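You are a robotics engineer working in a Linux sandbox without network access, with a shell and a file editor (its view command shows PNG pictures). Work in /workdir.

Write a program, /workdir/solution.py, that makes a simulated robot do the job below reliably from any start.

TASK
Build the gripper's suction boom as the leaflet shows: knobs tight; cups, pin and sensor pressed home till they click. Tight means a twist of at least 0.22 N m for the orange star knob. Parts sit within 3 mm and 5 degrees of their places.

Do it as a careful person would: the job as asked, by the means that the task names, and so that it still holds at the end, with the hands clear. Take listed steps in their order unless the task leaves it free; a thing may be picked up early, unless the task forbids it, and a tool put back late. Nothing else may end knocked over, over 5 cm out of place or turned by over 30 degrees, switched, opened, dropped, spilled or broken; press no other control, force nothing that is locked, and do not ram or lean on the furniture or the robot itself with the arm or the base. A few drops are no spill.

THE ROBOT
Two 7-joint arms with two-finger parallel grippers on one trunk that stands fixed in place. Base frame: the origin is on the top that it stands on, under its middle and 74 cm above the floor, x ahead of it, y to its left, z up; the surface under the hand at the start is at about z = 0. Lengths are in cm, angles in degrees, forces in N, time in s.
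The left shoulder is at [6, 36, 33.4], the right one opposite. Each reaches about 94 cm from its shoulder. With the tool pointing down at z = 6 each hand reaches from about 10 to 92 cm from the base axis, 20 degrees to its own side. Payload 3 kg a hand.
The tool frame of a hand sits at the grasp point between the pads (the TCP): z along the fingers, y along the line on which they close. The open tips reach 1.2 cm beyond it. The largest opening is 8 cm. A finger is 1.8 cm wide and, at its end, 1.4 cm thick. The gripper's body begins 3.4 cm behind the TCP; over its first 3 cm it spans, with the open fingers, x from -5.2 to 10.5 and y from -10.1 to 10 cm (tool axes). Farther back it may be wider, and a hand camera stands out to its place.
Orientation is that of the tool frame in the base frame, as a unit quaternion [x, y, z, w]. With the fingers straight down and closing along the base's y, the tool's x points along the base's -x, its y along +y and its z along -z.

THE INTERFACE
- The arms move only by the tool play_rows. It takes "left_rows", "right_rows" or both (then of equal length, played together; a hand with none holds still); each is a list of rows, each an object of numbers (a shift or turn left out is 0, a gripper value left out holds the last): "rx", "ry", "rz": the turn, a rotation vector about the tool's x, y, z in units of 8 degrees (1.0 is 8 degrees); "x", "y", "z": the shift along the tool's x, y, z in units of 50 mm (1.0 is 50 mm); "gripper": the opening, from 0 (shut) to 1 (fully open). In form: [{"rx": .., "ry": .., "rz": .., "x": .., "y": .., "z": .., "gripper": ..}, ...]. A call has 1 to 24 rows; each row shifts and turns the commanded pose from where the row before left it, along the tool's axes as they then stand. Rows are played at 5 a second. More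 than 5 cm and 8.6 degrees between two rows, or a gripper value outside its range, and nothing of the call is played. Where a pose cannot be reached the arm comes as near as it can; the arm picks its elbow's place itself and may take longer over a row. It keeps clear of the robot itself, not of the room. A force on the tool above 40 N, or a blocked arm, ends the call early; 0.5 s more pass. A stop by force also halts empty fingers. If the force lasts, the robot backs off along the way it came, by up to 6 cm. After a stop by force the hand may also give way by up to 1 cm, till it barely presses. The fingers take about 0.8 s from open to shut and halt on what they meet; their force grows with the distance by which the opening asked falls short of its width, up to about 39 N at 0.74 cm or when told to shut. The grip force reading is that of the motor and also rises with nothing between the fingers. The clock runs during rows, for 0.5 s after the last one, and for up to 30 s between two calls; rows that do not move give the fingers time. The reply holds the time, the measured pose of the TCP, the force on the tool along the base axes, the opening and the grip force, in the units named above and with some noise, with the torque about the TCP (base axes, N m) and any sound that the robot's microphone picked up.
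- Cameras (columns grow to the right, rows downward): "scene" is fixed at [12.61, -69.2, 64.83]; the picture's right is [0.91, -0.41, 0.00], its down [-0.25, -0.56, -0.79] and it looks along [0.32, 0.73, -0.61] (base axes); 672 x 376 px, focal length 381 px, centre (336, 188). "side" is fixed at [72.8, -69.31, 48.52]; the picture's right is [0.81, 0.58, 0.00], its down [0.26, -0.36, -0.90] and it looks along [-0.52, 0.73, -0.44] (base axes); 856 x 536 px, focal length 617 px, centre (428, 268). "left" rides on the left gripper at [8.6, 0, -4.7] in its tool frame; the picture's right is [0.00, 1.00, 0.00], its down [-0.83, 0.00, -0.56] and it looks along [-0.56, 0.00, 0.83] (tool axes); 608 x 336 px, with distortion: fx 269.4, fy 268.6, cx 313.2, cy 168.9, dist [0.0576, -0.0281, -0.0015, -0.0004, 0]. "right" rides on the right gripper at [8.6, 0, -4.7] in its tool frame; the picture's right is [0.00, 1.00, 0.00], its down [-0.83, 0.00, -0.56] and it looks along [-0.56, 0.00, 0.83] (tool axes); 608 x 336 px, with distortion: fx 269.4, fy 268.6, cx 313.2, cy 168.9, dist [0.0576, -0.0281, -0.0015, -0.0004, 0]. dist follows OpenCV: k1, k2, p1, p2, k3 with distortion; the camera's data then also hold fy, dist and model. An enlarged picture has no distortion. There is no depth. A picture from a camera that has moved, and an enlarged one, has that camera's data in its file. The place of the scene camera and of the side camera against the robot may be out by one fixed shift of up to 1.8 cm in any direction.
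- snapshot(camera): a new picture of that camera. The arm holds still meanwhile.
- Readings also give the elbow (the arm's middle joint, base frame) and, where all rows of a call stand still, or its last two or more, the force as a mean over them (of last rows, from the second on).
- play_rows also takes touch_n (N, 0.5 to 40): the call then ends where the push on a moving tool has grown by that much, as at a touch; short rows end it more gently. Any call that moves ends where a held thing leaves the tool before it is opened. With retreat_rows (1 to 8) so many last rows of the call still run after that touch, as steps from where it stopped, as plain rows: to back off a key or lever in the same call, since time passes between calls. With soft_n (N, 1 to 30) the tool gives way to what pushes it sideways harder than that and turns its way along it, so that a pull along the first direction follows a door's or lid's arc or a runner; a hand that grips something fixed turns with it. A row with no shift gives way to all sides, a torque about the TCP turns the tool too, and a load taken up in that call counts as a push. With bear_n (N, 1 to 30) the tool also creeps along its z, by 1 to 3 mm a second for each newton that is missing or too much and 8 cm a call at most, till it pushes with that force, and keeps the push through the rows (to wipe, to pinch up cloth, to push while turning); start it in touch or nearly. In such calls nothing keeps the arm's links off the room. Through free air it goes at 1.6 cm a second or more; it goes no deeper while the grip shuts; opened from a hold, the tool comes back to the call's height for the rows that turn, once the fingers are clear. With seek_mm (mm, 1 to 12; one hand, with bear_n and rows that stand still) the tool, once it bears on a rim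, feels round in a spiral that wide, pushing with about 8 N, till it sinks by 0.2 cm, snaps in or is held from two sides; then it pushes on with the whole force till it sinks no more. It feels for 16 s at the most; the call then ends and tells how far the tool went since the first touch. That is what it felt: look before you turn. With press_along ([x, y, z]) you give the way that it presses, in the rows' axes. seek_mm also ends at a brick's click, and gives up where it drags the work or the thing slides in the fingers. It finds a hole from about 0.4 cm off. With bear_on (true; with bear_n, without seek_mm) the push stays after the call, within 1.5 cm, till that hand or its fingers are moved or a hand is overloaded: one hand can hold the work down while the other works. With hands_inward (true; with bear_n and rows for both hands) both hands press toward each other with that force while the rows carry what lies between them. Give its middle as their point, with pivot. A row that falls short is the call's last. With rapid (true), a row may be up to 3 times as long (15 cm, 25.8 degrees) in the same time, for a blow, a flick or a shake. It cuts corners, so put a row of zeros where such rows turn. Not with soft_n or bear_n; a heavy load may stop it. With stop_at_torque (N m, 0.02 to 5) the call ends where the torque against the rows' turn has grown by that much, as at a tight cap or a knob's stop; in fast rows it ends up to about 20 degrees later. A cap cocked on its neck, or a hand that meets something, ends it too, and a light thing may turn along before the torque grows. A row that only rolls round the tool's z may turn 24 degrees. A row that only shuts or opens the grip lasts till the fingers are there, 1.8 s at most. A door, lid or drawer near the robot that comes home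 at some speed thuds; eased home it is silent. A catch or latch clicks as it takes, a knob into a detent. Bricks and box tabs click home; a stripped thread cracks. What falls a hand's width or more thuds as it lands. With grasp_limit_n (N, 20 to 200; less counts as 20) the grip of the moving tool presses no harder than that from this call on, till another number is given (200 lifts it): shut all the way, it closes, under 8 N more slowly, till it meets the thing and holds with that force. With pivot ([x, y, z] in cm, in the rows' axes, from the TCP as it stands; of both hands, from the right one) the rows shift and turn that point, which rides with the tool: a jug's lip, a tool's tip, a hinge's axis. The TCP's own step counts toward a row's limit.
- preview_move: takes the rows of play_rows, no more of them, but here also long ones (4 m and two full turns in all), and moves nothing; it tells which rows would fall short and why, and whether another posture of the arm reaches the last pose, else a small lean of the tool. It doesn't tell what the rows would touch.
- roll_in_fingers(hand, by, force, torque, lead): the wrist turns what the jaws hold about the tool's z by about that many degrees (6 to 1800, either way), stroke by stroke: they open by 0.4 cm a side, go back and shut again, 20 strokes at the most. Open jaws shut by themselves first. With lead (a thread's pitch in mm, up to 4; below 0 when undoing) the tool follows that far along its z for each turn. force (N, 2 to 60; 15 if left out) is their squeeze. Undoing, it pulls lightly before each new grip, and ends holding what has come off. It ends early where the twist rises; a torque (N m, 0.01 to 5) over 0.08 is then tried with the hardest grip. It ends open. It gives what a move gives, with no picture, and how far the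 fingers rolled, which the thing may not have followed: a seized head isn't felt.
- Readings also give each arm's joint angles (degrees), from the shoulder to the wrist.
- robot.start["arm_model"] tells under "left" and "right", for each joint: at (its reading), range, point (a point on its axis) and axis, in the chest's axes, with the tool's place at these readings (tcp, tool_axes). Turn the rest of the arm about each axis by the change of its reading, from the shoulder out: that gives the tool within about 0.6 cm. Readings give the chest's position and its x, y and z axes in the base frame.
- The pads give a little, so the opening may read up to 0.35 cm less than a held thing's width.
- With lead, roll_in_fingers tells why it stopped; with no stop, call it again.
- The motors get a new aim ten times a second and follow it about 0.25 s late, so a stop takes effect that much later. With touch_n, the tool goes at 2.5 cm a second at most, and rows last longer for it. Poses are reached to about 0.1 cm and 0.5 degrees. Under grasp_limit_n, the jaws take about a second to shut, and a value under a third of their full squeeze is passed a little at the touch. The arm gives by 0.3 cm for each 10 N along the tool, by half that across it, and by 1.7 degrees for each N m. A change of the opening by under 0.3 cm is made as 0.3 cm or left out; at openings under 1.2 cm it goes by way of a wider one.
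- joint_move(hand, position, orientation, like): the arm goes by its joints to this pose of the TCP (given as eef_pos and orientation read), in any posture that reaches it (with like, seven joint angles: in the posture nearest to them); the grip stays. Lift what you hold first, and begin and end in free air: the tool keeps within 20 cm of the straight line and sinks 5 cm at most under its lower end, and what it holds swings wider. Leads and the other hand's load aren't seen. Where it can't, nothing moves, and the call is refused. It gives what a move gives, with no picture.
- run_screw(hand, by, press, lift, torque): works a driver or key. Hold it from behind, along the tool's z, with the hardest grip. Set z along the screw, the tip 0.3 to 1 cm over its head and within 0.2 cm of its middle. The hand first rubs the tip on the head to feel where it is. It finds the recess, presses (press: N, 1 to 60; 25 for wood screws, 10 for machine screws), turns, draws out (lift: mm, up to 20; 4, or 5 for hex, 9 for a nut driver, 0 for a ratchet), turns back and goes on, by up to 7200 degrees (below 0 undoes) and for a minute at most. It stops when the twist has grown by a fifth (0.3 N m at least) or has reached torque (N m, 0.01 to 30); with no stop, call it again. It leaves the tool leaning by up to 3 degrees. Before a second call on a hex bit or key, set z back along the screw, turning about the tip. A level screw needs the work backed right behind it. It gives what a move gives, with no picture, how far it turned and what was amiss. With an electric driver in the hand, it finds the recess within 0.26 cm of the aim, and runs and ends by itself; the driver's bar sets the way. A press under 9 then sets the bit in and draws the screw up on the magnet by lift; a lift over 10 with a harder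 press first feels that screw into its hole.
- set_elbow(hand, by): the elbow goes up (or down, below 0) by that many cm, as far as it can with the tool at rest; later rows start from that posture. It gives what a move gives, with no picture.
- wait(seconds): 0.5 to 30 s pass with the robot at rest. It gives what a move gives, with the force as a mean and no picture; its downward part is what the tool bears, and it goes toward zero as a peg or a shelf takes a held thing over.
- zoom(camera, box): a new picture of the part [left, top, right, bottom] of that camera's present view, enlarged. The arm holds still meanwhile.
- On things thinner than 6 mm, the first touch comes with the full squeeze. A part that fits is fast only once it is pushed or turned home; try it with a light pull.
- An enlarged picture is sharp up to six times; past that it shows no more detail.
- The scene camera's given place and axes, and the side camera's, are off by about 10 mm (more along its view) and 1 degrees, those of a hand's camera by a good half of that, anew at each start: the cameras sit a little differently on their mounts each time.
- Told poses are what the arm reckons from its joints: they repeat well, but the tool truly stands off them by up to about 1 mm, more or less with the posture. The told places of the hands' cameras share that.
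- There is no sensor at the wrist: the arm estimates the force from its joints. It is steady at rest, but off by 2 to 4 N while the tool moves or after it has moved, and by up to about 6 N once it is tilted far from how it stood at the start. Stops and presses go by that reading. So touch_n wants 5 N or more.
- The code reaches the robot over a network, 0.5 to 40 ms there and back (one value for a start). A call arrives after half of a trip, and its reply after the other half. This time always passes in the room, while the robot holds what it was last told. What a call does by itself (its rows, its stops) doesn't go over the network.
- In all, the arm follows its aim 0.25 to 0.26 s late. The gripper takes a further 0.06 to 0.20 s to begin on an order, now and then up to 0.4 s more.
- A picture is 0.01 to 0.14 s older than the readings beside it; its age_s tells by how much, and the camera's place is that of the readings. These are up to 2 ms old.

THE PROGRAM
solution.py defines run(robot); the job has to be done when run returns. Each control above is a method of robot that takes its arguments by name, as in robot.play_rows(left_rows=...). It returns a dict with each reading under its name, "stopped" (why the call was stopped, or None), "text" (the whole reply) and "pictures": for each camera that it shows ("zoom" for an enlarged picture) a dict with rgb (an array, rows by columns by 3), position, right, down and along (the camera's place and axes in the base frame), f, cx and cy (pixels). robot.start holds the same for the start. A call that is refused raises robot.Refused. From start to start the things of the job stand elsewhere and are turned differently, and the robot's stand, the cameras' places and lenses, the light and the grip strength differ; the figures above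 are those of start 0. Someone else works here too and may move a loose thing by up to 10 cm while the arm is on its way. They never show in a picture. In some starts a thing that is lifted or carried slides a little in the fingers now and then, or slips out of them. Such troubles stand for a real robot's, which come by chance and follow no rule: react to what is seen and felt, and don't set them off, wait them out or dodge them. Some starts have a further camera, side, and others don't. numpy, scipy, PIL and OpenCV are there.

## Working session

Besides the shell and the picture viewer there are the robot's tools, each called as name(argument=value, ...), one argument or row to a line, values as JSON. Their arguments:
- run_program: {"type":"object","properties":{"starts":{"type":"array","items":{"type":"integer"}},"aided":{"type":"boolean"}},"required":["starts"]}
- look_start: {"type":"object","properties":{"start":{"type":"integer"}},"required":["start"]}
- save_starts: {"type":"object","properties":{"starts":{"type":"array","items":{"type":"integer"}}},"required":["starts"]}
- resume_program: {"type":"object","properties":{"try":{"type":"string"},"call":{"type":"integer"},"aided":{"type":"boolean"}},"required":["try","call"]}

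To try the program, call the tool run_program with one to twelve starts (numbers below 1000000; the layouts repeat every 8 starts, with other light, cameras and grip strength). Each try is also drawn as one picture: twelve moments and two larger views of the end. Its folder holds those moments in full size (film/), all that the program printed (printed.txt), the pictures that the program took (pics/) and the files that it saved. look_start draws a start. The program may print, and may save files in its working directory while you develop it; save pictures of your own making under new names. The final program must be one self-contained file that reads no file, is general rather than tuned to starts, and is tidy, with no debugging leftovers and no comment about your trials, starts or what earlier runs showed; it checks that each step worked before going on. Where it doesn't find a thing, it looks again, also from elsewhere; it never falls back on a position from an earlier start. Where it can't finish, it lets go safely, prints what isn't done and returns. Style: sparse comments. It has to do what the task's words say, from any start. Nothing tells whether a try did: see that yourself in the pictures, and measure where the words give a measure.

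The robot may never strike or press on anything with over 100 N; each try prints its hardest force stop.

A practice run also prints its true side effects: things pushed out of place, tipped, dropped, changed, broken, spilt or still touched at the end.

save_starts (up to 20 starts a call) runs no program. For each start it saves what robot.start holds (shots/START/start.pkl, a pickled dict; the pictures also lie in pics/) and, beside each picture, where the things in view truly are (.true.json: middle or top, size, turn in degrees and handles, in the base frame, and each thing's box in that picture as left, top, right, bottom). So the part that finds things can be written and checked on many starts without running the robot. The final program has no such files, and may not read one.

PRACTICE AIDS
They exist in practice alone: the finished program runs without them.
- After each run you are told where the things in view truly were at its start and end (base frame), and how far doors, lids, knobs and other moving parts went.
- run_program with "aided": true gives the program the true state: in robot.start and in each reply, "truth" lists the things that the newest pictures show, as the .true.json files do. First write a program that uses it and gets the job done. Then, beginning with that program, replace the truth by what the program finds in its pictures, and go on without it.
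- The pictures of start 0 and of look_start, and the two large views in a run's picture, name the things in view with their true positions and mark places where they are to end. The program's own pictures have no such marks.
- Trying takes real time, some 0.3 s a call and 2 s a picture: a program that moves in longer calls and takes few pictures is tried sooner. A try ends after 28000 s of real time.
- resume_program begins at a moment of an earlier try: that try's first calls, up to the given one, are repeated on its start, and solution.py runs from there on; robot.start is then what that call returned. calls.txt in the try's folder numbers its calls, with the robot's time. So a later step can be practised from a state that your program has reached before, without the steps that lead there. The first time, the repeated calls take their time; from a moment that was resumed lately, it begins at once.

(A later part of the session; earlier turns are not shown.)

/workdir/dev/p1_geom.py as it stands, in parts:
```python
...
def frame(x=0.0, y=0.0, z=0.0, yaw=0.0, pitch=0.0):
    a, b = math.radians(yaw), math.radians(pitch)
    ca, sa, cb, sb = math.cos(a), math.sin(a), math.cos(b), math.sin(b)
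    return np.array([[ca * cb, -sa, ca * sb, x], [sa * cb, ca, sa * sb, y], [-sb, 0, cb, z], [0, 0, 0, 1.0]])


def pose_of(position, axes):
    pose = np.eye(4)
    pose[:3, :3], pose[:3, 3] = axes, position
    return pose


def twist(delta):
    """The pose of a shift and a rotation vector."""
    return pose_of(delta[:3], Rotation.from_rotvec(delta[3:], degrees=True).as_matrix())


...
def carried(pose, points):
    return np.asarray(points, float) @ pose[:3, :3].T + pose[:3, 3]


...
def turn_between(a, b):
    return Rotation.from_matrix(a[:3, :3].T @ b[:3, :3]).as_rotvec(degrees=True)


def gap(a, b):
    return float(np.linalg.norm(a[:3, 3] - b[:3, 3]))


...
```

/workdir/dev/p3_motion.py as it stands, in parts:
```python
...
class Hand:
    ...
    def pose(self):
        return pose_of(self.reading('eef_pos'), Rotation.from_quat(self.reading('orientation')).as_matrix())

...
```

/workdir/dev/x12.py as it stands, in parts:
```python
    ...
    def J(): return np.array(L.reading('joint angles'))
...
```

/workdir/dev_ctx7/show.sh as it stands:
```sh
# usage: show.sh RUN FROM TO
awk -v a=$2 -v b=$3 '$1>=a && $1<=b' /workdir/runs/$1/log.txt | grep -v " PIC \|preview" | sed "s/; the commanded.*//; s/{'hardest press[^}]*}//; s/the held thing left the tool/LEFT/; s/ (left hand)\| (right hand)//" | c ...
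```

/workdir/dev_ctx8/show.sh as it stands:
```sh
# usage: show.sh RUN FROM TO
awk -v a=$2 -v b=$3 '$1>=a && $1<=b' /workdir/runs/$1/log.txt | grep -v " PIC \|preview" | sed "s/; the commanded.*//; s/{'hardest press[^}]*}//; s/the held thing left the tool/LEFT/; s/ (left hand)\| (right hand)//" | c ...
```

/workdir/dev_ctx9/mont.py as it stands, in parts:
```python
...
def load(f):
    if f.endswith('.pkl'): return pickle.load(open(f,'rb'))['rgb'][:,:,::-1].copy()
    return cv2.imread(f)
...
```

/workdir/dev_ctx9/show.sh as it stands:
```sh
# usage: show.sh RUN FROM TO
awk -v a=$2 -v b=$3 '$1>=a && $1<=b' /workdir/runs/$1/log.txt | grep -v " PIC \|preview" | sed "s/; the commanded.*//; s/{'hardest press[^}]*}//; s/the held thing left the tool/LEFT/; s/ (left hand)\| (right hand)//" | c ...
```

```bash
cd /workdir; grep "JM" runs/036_start1/log.txt | cut -c1-260 | head -14; cat > dev/t25.py <<'EOF'
import pickle
exec(open('dev/p1_geom.py').read()); exec(open('dev/p3_motion.py').read())
np.set_printoptions(precision=1,suppress=True,linewidth=170)
M,chest,D=pickle.load(open('runs/036_start1/ik.pkl','rb')); M=M['left']
def fk(q):
    T=frame(*chest); P=[];A=[]
    for p,a,d in zip(M['point'],M['axis'],q-np.array(M['at'])):
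        P.append(carried(T,p)); A.append(T[:3,:3]@a)
        T=T@frame(*p)@twist(np.r_[0,0,0,np.multiply(a,d)])@frame(*-np.array(p))
    return T@pose_of(M['tcp'],np.array(M['tool_axes']).T),np.array(P),np.array(A)
def step(q,pose,W,rest=None,k=0,n=2):
    for i in range(n):
        T,P,A=fk(q); J=np.vstack([np.cross(A,T[:3,3]-P).T/100,A.T])
        e=np.r_[(pose[:3,3]-T[:3,3])/100,T[:3,:3]@np.radians(turn_between(T,pose))]
        Jp=W[:,None]*J.T@np.linalg.inv(J*W@J.T+1e-5*np.eye(6))
        dq=np.degrees(Jp@e)
        if k and i==0: dq+=(np.eye(7)-Jp@J)@(k*(rest-q))
        q=q+dq
    return q
R=[d for d in D if d[0]=='rows' and d[-1]]
if __name__=='__main__':
    print(len(R),'fk err',np.max([gap(fk(d[5])[0],d[6]) for d in R]),np.max([np.linalg.norm(fk(d[5])[1][3]-d[7]) for d in R]))
    for d in D:
        if d[0]=='still': print('still',d[1],d[2]-d[1])
    E=[]
    for d in R:
        q=d[1]
        for p in d[3]: q=step(q,p,np.ones(7))
        E.append((np.linalg.norm(fk(q)[1][3]-d[7]),len(d[3]),*(d[5]-d[1])[[0,2,4]],*(d[5]-q)[[0,2,4]],*d[1]))
    E=np.array(E); print(np.percentile(E[:,0],[50,80,90,97,100])); print(E[np.argsort(-E[:,0])[:14]])
EOF
python dev/t25.py
```

```text
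13 22 JM [ 15.6 -18.1  27.  128.3   8.3  87.6  -0.5] [ 42.6 -18.1   0.  128.3   0.   87.6  -0.5] [ 41.7 -16.1   3.4 128.5   2.7  86.8   5.4] 1.5 0.022360679775000596 clock: 22.3 left_eef_pos: [33.14, 7.5, 36.6] left_orientation: [0.328, 0.93, 0.057, -0.157] le
23 39 JM [  31.7  -73.6   -6.4  163.5  -10.    71.9 -127.8] [  25.3  -73.6    0.   163.5    0.    71.9 -127.8] [  27.   -73.2   -3.2  163.6   -5.7   71.4 -131.8] 0.8000000000000043 0.022360679775001394 clock: 39.1 left_eef_pos: [29.77, 26.74, 41.47] left_orien
32 57 JM [  5.4 -32.6  34.2 154.4  40.   43.  -44.7] [ 39.6 -32.6   0.  154.4   0.   43.  -44.7] [ 34.6 -27.9   5.  156.5  17.8  35.5 -28.4] 1.5 0.03741657386774004 clock: 56.6 left_eef_pos: [37.66, 8.5, 30.24] left_orientation: [0.454, 0.876, -0.099, 0.13] le
40 69 JM [ 23.1 -20.5  27.  118.   21.3  82.1  27.8] [ 50.1 -20.5   0.  118.    0.   82.1  27.8] [ 60.1 -18.1  -4.1 118.7  10.8  79.   36.7] 1.7999999999999972 0.028284271247461298 clock: 69.0 left_eef_pos: [29.13, -4.24, 46.77] left_orientation: [0.15, 0.983,
44 78 JM [ 23.1 -45.3 -26.3 158.2 -14.4  64.2  35.3] [ -3.2 -45.3   0.  158.2   0.   64.2  35.3] [  6.8 -41.6 -10.8 158.5  -2.   62.6  24.6] 1.2000000000000028 0.04123105625617357 clock: 78.0 left_eef_pos: [38.11, 37.02, 31.5] left_orientation: [-0.216, 0.975,
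53 96 JM [ 32.7  -1.7 -21.2 107.5   0.4  84.4  31.8] [ 11.5  -1.7   0.  107.5   0.   84.4  31.8] [ 32.7  -1.7 -21.2 107.5   0.4  84.4  31.8] 1.2999999999999972 0.0 clock: 96.0 left_eef_pos: [56.51, 25.66, 40.7] left_orientation: [-0.176, 0.98, 0.025, -0.086] l
57 104 JM [ 27.9 -54.8 -37.2 151.3 -24.   78.5 -71.7] [ -9.3 -54.8   0.  151.3   0.   78.5 -71.7] [  3.5 -45.  -18.2 152.3  -7.3  73.2 -88.4] 1.3999999999999915 0.06164414002968557 clock: 103.6 left_eef_pos: [36.47, 44.05, 36.06] left_orientation: [0.65, 0.758
84 156 JM [ 18.9  -1.8  21.  108.3  -3.5 103.   49.5] [ 39.9  -1.8   0.  108.3   0.  103.   49.5] [ 18.9  -1.8  20.9 108.3  -3.5 103.   49.3] 1.3000000000000114 0.022360679775000596 clock: 156.5 left_eef_pos: [40.54, 8.83, 39.92] left_orientation: [-0.08, 0.96
105 190 JM [  3.3  -3.4  36.7 125.   12.4  54.4  42.8] [ 40.   -3.4   0.  125.    0.   54.4  42.8] [ 36.4  -2.8   4.1 125.1  10.1  54.   44.4] 1.8000000000000114 0.022360679775001394 clock: 190.5 left_eef_pos: [45.61, -0.43, 31.85] left_orientation: [-0.084, 0
108 195 JM [ 56.9 -59.2  -7.2 145.9  -3.   89.4 -25. ] [ 49.7 -59.2   0.  145.9   0.   89.4 -25. ] [ 51.5 -58.7  -4.  145.9  -0.1  89.4 -28.4] 0.799999999999983 0.0 clock: 194.7 left_eef_pos: [23.09, 17.35, 46.8] left_orientation: [0.627, 0.778, -0.035, 0.024]
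118 209 JM [ 51.  -54.  -15.1 163.9 -14.6  67.  -11.5] [ 35.9 -54.    0.  163.9   0.   67.  -11.5] [ 42.2 -52.6  -6.9 164.1  -7.2  65.8 -17.9] 1.0 0.02449489742782981 clock: 208.8 left_eef_pos: [29.56, 19.89, 32.35] left_orientation: [0.489, 0.872, 0.006, 0.02
125 222 JM [  66.1  -57.4  -30.2  165.5  -35.6   66.2 -103.5] [  35.9  -57.4    0.   165.5    0.    66.2 -103.5] [  42.8  -51.2   -7.9  167.2  -14.4   57.6 -120.7] 1.3000000000000114 0.06708203932499358 clock: 221.8 left_eef_pos: [31.39, 19.95, 30.5] left_orie
128 226 JM [  69.1  -46.   -11.1  137.9    6.1   72.3 -138.2] [  58.   -46.     0.   137.9    0.    72.3 -138.2] [  66.8  -45.7   -9.7  137.8    7.5   72.5 -139.5] 0.700000000000017 0.024494897427830897 clock: 225.9 left_eef_pos: [23.8, 4.78, 50.61] left_orien
158 272 JM [ 17.3  15.6 -20.5  94.7   1.   94.6 -20.3] [ -3.2  15.6   0.   94.7   0.   94.6 -20.3] [ -1.   14.8   0.2  94.7  -3.4  94.6 -16.8] 1.3000000000000114 0.06480740698407668 clock: 272.2 left_eef_pos: [60.55, 37.97, 34.39] left_orientation: [0.14, 0.96
153 fk err 0.11816154133609277 0.11121900964976424
still [  28.3   14.5   -8.3   91.9   -0.1  105.5 -116.9] [0. 0. 0. 0. 0. 0. 0.]
still [ 23.1 -45.4 -26.4 158.3 -14.4  64.2  35.2] [ 0.   0.1  0.1 -0.1  0.   0.   0.1]
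still [  43.2  -24.3   10.7  130.1    5.2   73.  -109.9] [0.  0.  0.1 0.  0.  0.  0.2]
still [ 35.8 -63.2   8.6 155.6   4.2  70.9 -73.2] [ 0.   0.2 -0.1 -0.1  0.1  0.   0. ]
still [  66.1  -57.4  -30.2  165.5  -35.6   66.2 -103.5] [0. 0. 0. 0. 0. 0. 0.]
still [  35.4    6.6   -9.    85.3   -0.1   83.9 -138.8] [ 0.  -0.1  0.   0.1 -0.1 -0.1  0.3]
still [ 17.8 -35.1   8.2 137.8   3.2  94.9 -21.5] [ 0.1  0.   0.  -0.1  0.  -0.1  0. ]
still [ 47.9 -32.2 -22.7 141.   -9.3  78.6 -58.4] [0.  0.  0.  0.  0.  0.  0.1]
still [ 43.8  25.5  22.5  82.6  -8.8 112.2 -78. ] [0.  0.  0.  0.  0.1 0.  0. ]
still [   9.6  -11.4  -10.3  115.8    5.3   86.8 -104.9] [-0.1  0.   0.   0.   0.  -0.1  0. ]
[0.1 0.2 0.3 0.5 2.3]
[[   2.3   14.    20.5  -11.3  -13.1    4.8   -2.9   -2.7   36.4   -2.8    4.1  125.1   10.1   54.    44.4]
 [   1.2    9.     2.9    0.8   -7.8    2.2   -1.4   -2.    28.8   -6.5   -7.2  116.1   -2.2   89.7 -119.9]
 [   1.    12.    -9.3  -16.4  -16.     2.5   -1.7   -1.7   25.6   -6.9   10.   110.2   11.1   69.   -81.8]
 [   0.9   15.   -16.5  -38.1   -7.     4.3   -4.4   -1.4   37.2    3.     6.8  113.3    3.5   64.5   40. ]
 [   0.6   12.    18.3  -12.2   -9.8    1.2   -1.    -1.1   32.7  -23.4   -2.9  113.7   -4.8   83.8   53.3]
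 [   0.5    1.    -1.8    0.2   -1.1   -0.7    0.7    0.5   13.2  -58.8   -8.   153.4  -10.    74.5 -110.1]
 [   0.4    6.     3.9    9.     4.3   -1.3    1.2    0.4  -10.7   -8.8    9.7  123.9    3.6   62.   -21. ]
 [   0.4    8.   -18.4   -2.5   -6.5   -0.8    0.3    0.5   42.2  -52.6   -6.9  164.1   -7.2   65.8  -17.9]
 [   0.4    6.    -7.4   -0.2    3.6    1.2   -0.8   -0.8   26.3  -27.2  -10.4  131.4   -2.8   77.   -52.2]
 [   0.4    6.    -5.8   -9.8   -3.5    0.8   -0.8   -0.4   10.1  -27.6    4.   132.4   -0.2   77.6   45.8]
 [   0.4   12.   -16.7   13.9   12.4    0.7   -0.4   -0.4   19.7  -43.9    8.9  135.6   -2.1   95.6  -52.9]
 [   0.3   12.   -18.4    6.     2.     1.3   -0.9   -0.6   71.1  -30.2  -16.1  128.1   -8.5   71.4  -84.7]
 [   0.3   13.     3.7   39.5   34.9   -0.6    0.7    0.6    1.7  -34.2   -5.3  147.1    5.1   80.9 -137. ]
 [   0.3    8.    -7.4   -5.    -4.    -0.6    0.5    0.2   20.3  -19.    -9.6  120.1    3.    74.8 -118.4]]
```

```bash
cd /workdir; cat runs/03[0-5]*/log.txt | awk '/^[0-9]+ [0-9]+    [lr] /{h=$3; match($0,/E \[[^]]*\] sw -?[0-9]+/); e=substr($0,RSTART,RLENGTH); if ($0~/.by.: 25/) print h, last[h], "->", e, $2-t; last[h]=e; t=$2}' | awk 'NR%9==0' | head -50; cat runs/03[0-5]*/log.txt | grep -c "'by': 25"
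```

```text
r E [ 22 -20  57] sw -24 -> E [ 18 -19  59] sw -14 1
r E [  3 -17  60] sw 22 -> E [  3 -17  60] sw 22 2
l E [ 5 17 60] sw -27 -> E [ 9 21 62] sw -14 6
l E [ 5 47 64] sw 20 -> E [ 6 42 65] sw 11 2
l E [-20  28  52] sw -47 -> E [-20  29  52] sw -46 0
l E [-3 50 62] sw 31 -> E [-6 41 63] sw 11 2
r E [ -5 -46  62] sw -23 -> E [ -6 -43  63] sw -15 1
r E [  2 -49  63] sw -25 -> E [  4 -42  65] sw -11 1
l E [16 21 60] sw -34 -> E [12 31 65] sw -12 2
l E [-5 26 62] sw -23 -> E [-5 26 62] sw -23 2
r E [ -3 -45  64] sw -20 -> E [ -2 -38  65] sw -6 2
l E [-5 46 62] sw 23 -> E [-6 43 63] sw 15 2
l E [-5 46 62] sw 22 -> E [-6 42 63] sw 14 1
l E [17 54 59] sw 37 -> E [17 54 59] sw 37 1
l E [17 54 59] sw 37 -> E [17 54 59] sw 37 1
l E [17 54 59] sw 37 -> E [17 54 59] sw 37 1
l E [17 54 59] sw 37 -> E [17 54 59] sw 37 1
l E [17 54 59] sw 37 -> E [17 54 59] sw 37 1
l E [18 19 59] sw -39 -> E [13 32 65] sw -12 1
l E [26 23 56] sw 25 -> E [22 21 58] sw 14 2
l E [17 42 64] sw 22 -> E [12 38 65] sw 11 3
l E [26 17 51] sw 37 -> E [18 14 54] sw 14 1
l E [14 18 59] sw -22 -> E [18 23 61] sw -8 1
r E [ 24 -21  56] sw -25 -> E [ 20 -19  58] sw -15 2
r E [ 10 -19  61] sw 19 -> E [  4 -22  63] sw 7 1
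l E [-19  27  52] sw -54 -> E [-5 38 64] sw -14 2
r E [ -4 -24  62] sw 27 -> E [ -7 -36  63] sw 0 1
l E [-16  21  52] sw -47 -> E [-15  26  57] sw -35 2
l E [-16  21  52] sw -47 -> E [-15  26  57] sw -36 1
l E [-2 39 65] sw 7 -> E [-2 39 65] sw 7 1
l E [-6 26 62] sw -24 -> E [-7 36 64] sw -4 1
l E [ 2 15 58] sw -53 -> E [-6 29 63] sw -16 2
294
```

```bash
cd /workdir; sh dev/show.sh 035_start0 1608 1680 200 | grep -v "^[0-9]* [0-9]*    [lr] " | head -40; grep " PIC " runs/035_start0/log.txt | awk '$1>1611 && $1<1660 {printf "%s:%s ", $4, $7}'; cat dev/mont.py
```

```text
1611 2452 FORCED DROP pin
1611 2452 TROUBLE forced
1617 2456 LEADS pin [(0.26, [24.4, 7.6, 11.6], 0)]
1623 2460 RECOGNISE pin [24.61  7.66 11.58] [-3.58  0.  ] [ 0.08  1.   65.78]
1623 2460     truth err [0.71 2.56 7.05]  tilt 0 vs 0.0
1652 2492 LEADS pin [(0.58, [12.1, -59.1, 0.8], 88), (0.52, [50.2, 65.0, 0.8], 88), (0.52, [58.2, -22.1, 0.8], 88), (0.52, [34.0, 65.0, 0.8], 88), (0.14, [32.0, -37.1, 5.0], 0), (0.09, [25.4, 8.6, 11.
1659 2506 RECOGNISE pin [ 12.   -62.03   0.83] [-178.39   92.5 ] [ 0.13  0.84 81.12]
1659 2506     truth err [-11.17 -67.11  -4.3 ]  tilt 0 vs 92.5
1659 2506 ENTER pin [ 12.   -62.03   0.83] None False
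1665 2522 EXAMINE block [30.01  8.49  5.2  -0.18  0.  ] -> [30.02  8.49  5.2  -0.12  0.  ] [ 0.59  0.95 51.62]
1665 2522     truth err [ 0.02 -0.01  0.  ] yaw -0.1 tilt 0 vs 0.0
1670 2530 EXAMINE pin [   7.69  -62.15    1.02 -178.39   92.5 ] -> [   7.6   -63.28    1.02 -179.84   92.5 ] [ 0.24  1.   41.08]
1670 2530     truth err [-11.26 -68.37  -4.3 ]  tilt 0 vs 92.5
1671 2530 PLAN pin right mount 7.54 [0.   0.   1.4  0.   0.   0.   0.   0.49] mount [ -0.93   0.     6.96   0.   132.5    0.  ] lean 45 48 [0. 0. 1.] [25.02  8.5   7.1  59.88  0.  ]
1674 2532 LAST [ 0.04 -0.5 ] [ 0.19  1.   36.92]
1674 2532     truth err [-11.22 -68.9   -4.3 ]  tilt 0 vs 92.5
1680 2542 TROUBLE the pin was not gripped
p1617:270 p1620:1029 p1623:636 p1629:270 p1632:270 p1635:270 p1638:270 p1643:270 p1646:270 p1649:270 p1652:270 p1656:502 p1659:729 import sys,cv2,numpy as np,pickle
def load(f):
    if f.endswith('.pkl'): return pickle.load(open(f,'rb'))['rgb'][:,:,::-1].copy()
    return cv2.imread(f)
def mont(files,out,cols=3,w=608,flip=True,label=True):
    ims=[]
    for f in files:
        im=load(f) if isinstance(f,str) else f
        if flip: im=im[::-1,::-1]
        h=int(round(im.shape[0]*w/im.shape[1]))
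        im=cv2.resize(im,(w,h),interpolation=cv2.INTER_CUBIC if w>im.shape[1] else cv2.INTER_AREA)
        if label and isinstance(f,str): cv2.putText(im,f.split('/')[-1],(3,14),0,0.45,(0,255,255),1)
        ims.append(im)
    rows=[]
    for i in range(0,len(ims),cols):
        r=ims[i:i+cols]; H=max(x.shape[0] for x in r)
        r=[np.pad(x,((0,H-x.shape[0]),(0,0),(0,0))) for x in r]
        while len(r)<cols: r.append(np.zeros_like(r[0]))
        rows.append(np.hstack(r))
    cv2.imwrite(out,np.vstack(rows))
if __name__=='__main__':
    out,cols,w,flip=sys.argv[1:5]
    mont(sys.argv[5:],out,int(cols),int(w),flip=='1')
```

```bash
cd /workdir; ls dev; wc -l dev/p*.py dev/dbg.py; cat dev/build.sh; cat dev/dbg.py; cat dev/ed.py
```

```text
base.py
build.sh
cal0.py
cal1.py
dbg.py
ed.py
lg.sh
m1.py
m2.py
mont.py
p1_geom.py
p2_vision.py
p3_motion.py
p4_world.py
p5_plan.py
p6_job.py
rect.py
show.sh
sim.py
t1.py
t10.py
t11.py
t12.py
t13.py
t14.py
t15.py
t16.py
t17.py
t18.py
t19.py
t2.py
t20.py
t21.py
t22.py
t23.py
t24.py
t25.py
t3.py
t4.py
t5.py
t6.py
t7.py
t8.py
t9.py
t_common.py
x1.py
x10.py
x11.py
x12.py
x2.py
x3.py
x4.py
x5.py
x6.py
x7.py
x8.py
x9.py
   337 dev/p1_geom.py
   284 dev/p2_vision.py
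   200 dev/p3_motion.py
   258 dev/p4_world.py
   462 dev/p5_plan.py
   698 dev/p6_job.py
    72 dev/dbg.py
  2311 total
cd /workdir; cat dev/p1_geom.py dev/p2_vision.py dev/p3_motion.py dev/p4_world.py dev/p5_plan.py dev/p6_job.py dev/dbg.py $1 > solution.py; python -m py_compile solution.py

# ---- dev only
import pickle, time, traceback
np.set_printoptions(precision=2, suppress=True, linewidth=200)
LOG = open('log.txt', 'w')
class Spy:
    def __init__(s, robot):
        s.r = robot; s.start = robot.start; s.Refused = robot.Refused; s.n = 0; s.clock = 0; s.truth = None
    def __getattr__(s, name):
        def f(**k):
            try:
                r = getattr(s.r, name)(**k)
            except s.r.Refused as e:
                s.n += 1
                log('REFUSED', name, e); raise
            s.n += 1
            s.clock = r.get('clock', s.clock)
            if 'truth' in r and name in ('zoom', 'snapshot'):
                T = r['truth']; s.truth = T['things'] if isinstance(T, dict) else T
            if name == 'preview_move':
                if 'fall short' in r['text']: log('  preview', ' '.join(r['text'].split())[:170])
            elif 'left_eef_pos' in r:
                h = 'left' if 'left_rows' in k or k.get('hand') == 'left' else 'right'
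                extra = {a: v for a, v in r.items() if not a.startswith(('left_', 'right_', 'chest', 'left joints', 'right joints', 'stopped', 'stops so', 'head pan')) and a not in ('text', 'truth', 'pictures', 'clock')}
                R = Rotation.from_quat(r[h + '_orientation']).as_matrix()
                log('  ', h[0], len(k.get(h + '_rows', [])), {a: v for a, v in k.items() if 'rows' not in a} or '', r[h + '_eef_pos'], 'yaw %.0f lean %.0f' % (np.degrees(np.arctan2(-R[0, 1], R[1, 1])), np.degrees(np.arccos(min(1, -R[2, 2])))), 'F', r[h + '_wrist_force'], 'Tz', r[h + '_torque'][2], 'op', r[h + '_opening'], r[h + '_grip_force'], 'E', np.round(r[h + '_elbow']).astype(int), 'sw %.0f' % swivel(h, r),
                    (r['stopped'] or '').replace('the force on the tool changed by as much as was asked', 'TOUCH').split('; the comm')[0][:200], extra or '')
            return r
        return f
SPY = []
def swivel(h, r):
    S = np.array([6, 36 if h == 'left' else -36, 33.4]); u = np.array(r[h + '_eef_pos']) - 20.7 * Rotation.from_quat(r[h + '_orientation']).as_matrix()[:, 2] - S
    u /= np.linalg.norm(u); side = np.cross((0, 0, 1), u); side /= np.linalg.norm(side); e = r[h + '_elbow'] - S
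    return np.degrees(np.arctan2(e @ side, e @ np.cross(u, side)))
def log(*a):
    print('%d %.0f' % (SPY[0].n, SPY[0].clock) if SPY else '', *a, file=LOG, flush=True)
def dump(x):
    def plain(v):
        if isinstance(v, Thing): return ('T', v.kind, v.pose, [tuple(q) for q in v.pieces])
        return [plain(w) for w in v] if isinstance(v, (list, tuple)) else v
    name = 'd%04d.pkl' % SPY[0].n
    pickle.dump(plain(x), open(name, 'wb')); return name
def xyy(T):
    return np.r_[T[:3, 3], np.degrees(np.arctan2(T[1, 0], T[0, 0])), np.degrees(np.arccos(np.clip(T[2, 2], -1, 1)))]
_picture = Hand.picture
def picture(self, *a, **k):
    p = _picture(self, *a, **k)
    ok, png = cv2.imencode('.png', p.rgb[:, :, ::-1])
    p.name = 'p%04d' % SPY[0].n
    p.truth = SPY[0].truth
    pickle.dump(dict(png=png, f=p.f, cx=p.centre[0], cy=p.centre[1], side=self.side, tool=p.tool, opening=self.opening, mount=self.mount, told=self.told_mount, truth=SPY[0].truth, load=None if self.load is None else (self.load.kind, self.load.pose)), open(p.name + '.pkl', 'wb'))
    log('PIC', p.name, self.side, 'f %.0f' % p.f)
    return p
Hand.picture = picture
KN = {'black cup arm': 'arm', 'yellow stem spring': 'spring', 'red locator block': 'block', 'blue bellows cup': 'cup', 'tall locating pin': 'pin', 'orange-tipped sensor': 'sensor', 'orange star knob': 'knob'}
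MID = {'arm': (2.3, 0, 3.65), 'block': (0, 0, 1.5), 'knob': (0, 0, 1.2), 'spring': (0, 0, 1.65), 'cup': (0, 0, 2.05), 'pin': (0, 0, 5.05), 'sensor': (0, 0, 4.05)}
def check_truth(thing, picture):
    T = [t for t in getattr(picture, 'truth', None) or [] if KN.get(t['name']) == thing.kind]
    if T:
        m = carried(thing.pose, MID[thing.kind])
        t = min(T, key=lambda t: np.linalg.norm(m - t['centre']))
        sy = SYMMETRY.get(thing.kind)
        log('    truth err', m - t['centre'], 'yaw %.1f' % ((xyy(thing.pose)[3] - t['yaw'] - 90 - 30 * (sy == 60) + sy / 2) % sy - sy / 2) if sy else '', 'tilt', t['tilt'], 'vs %.1f' % xyy(thing.pose)[4])
def run(robot):
    robot = Spy(robot); SPY.append(robot)
    t0 = time.process_time()
    job = Job(robot)
    try:
        job.build(); job.finish()
        log('DONE', time.process_time() - t0); print('done')
    except Exception as e:
        log(traceback.format_exc()); print('failed:', repr(e))
def sub(p, *pairs):
    s = open(p).read()
    for a, b in pairs:
        assert s.count(a) == 1, (p, s.count(a), a)
        s = s.replace(a, b)
    open(p, 'w').write(s)
def cut(p, a, b, new):
    s = open(p).read(); i = s.index(a); j = s.index(b, i) if b else len(s)
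    open(p, 'w').write(s[:i] + new + s[j:])
P1,P2,P3,P4,P5,P6=('dev/%s.py'%n for n in('p1_geom','p2_vision','p3_motion','p4_world','p5_plan','p6_job'))
```

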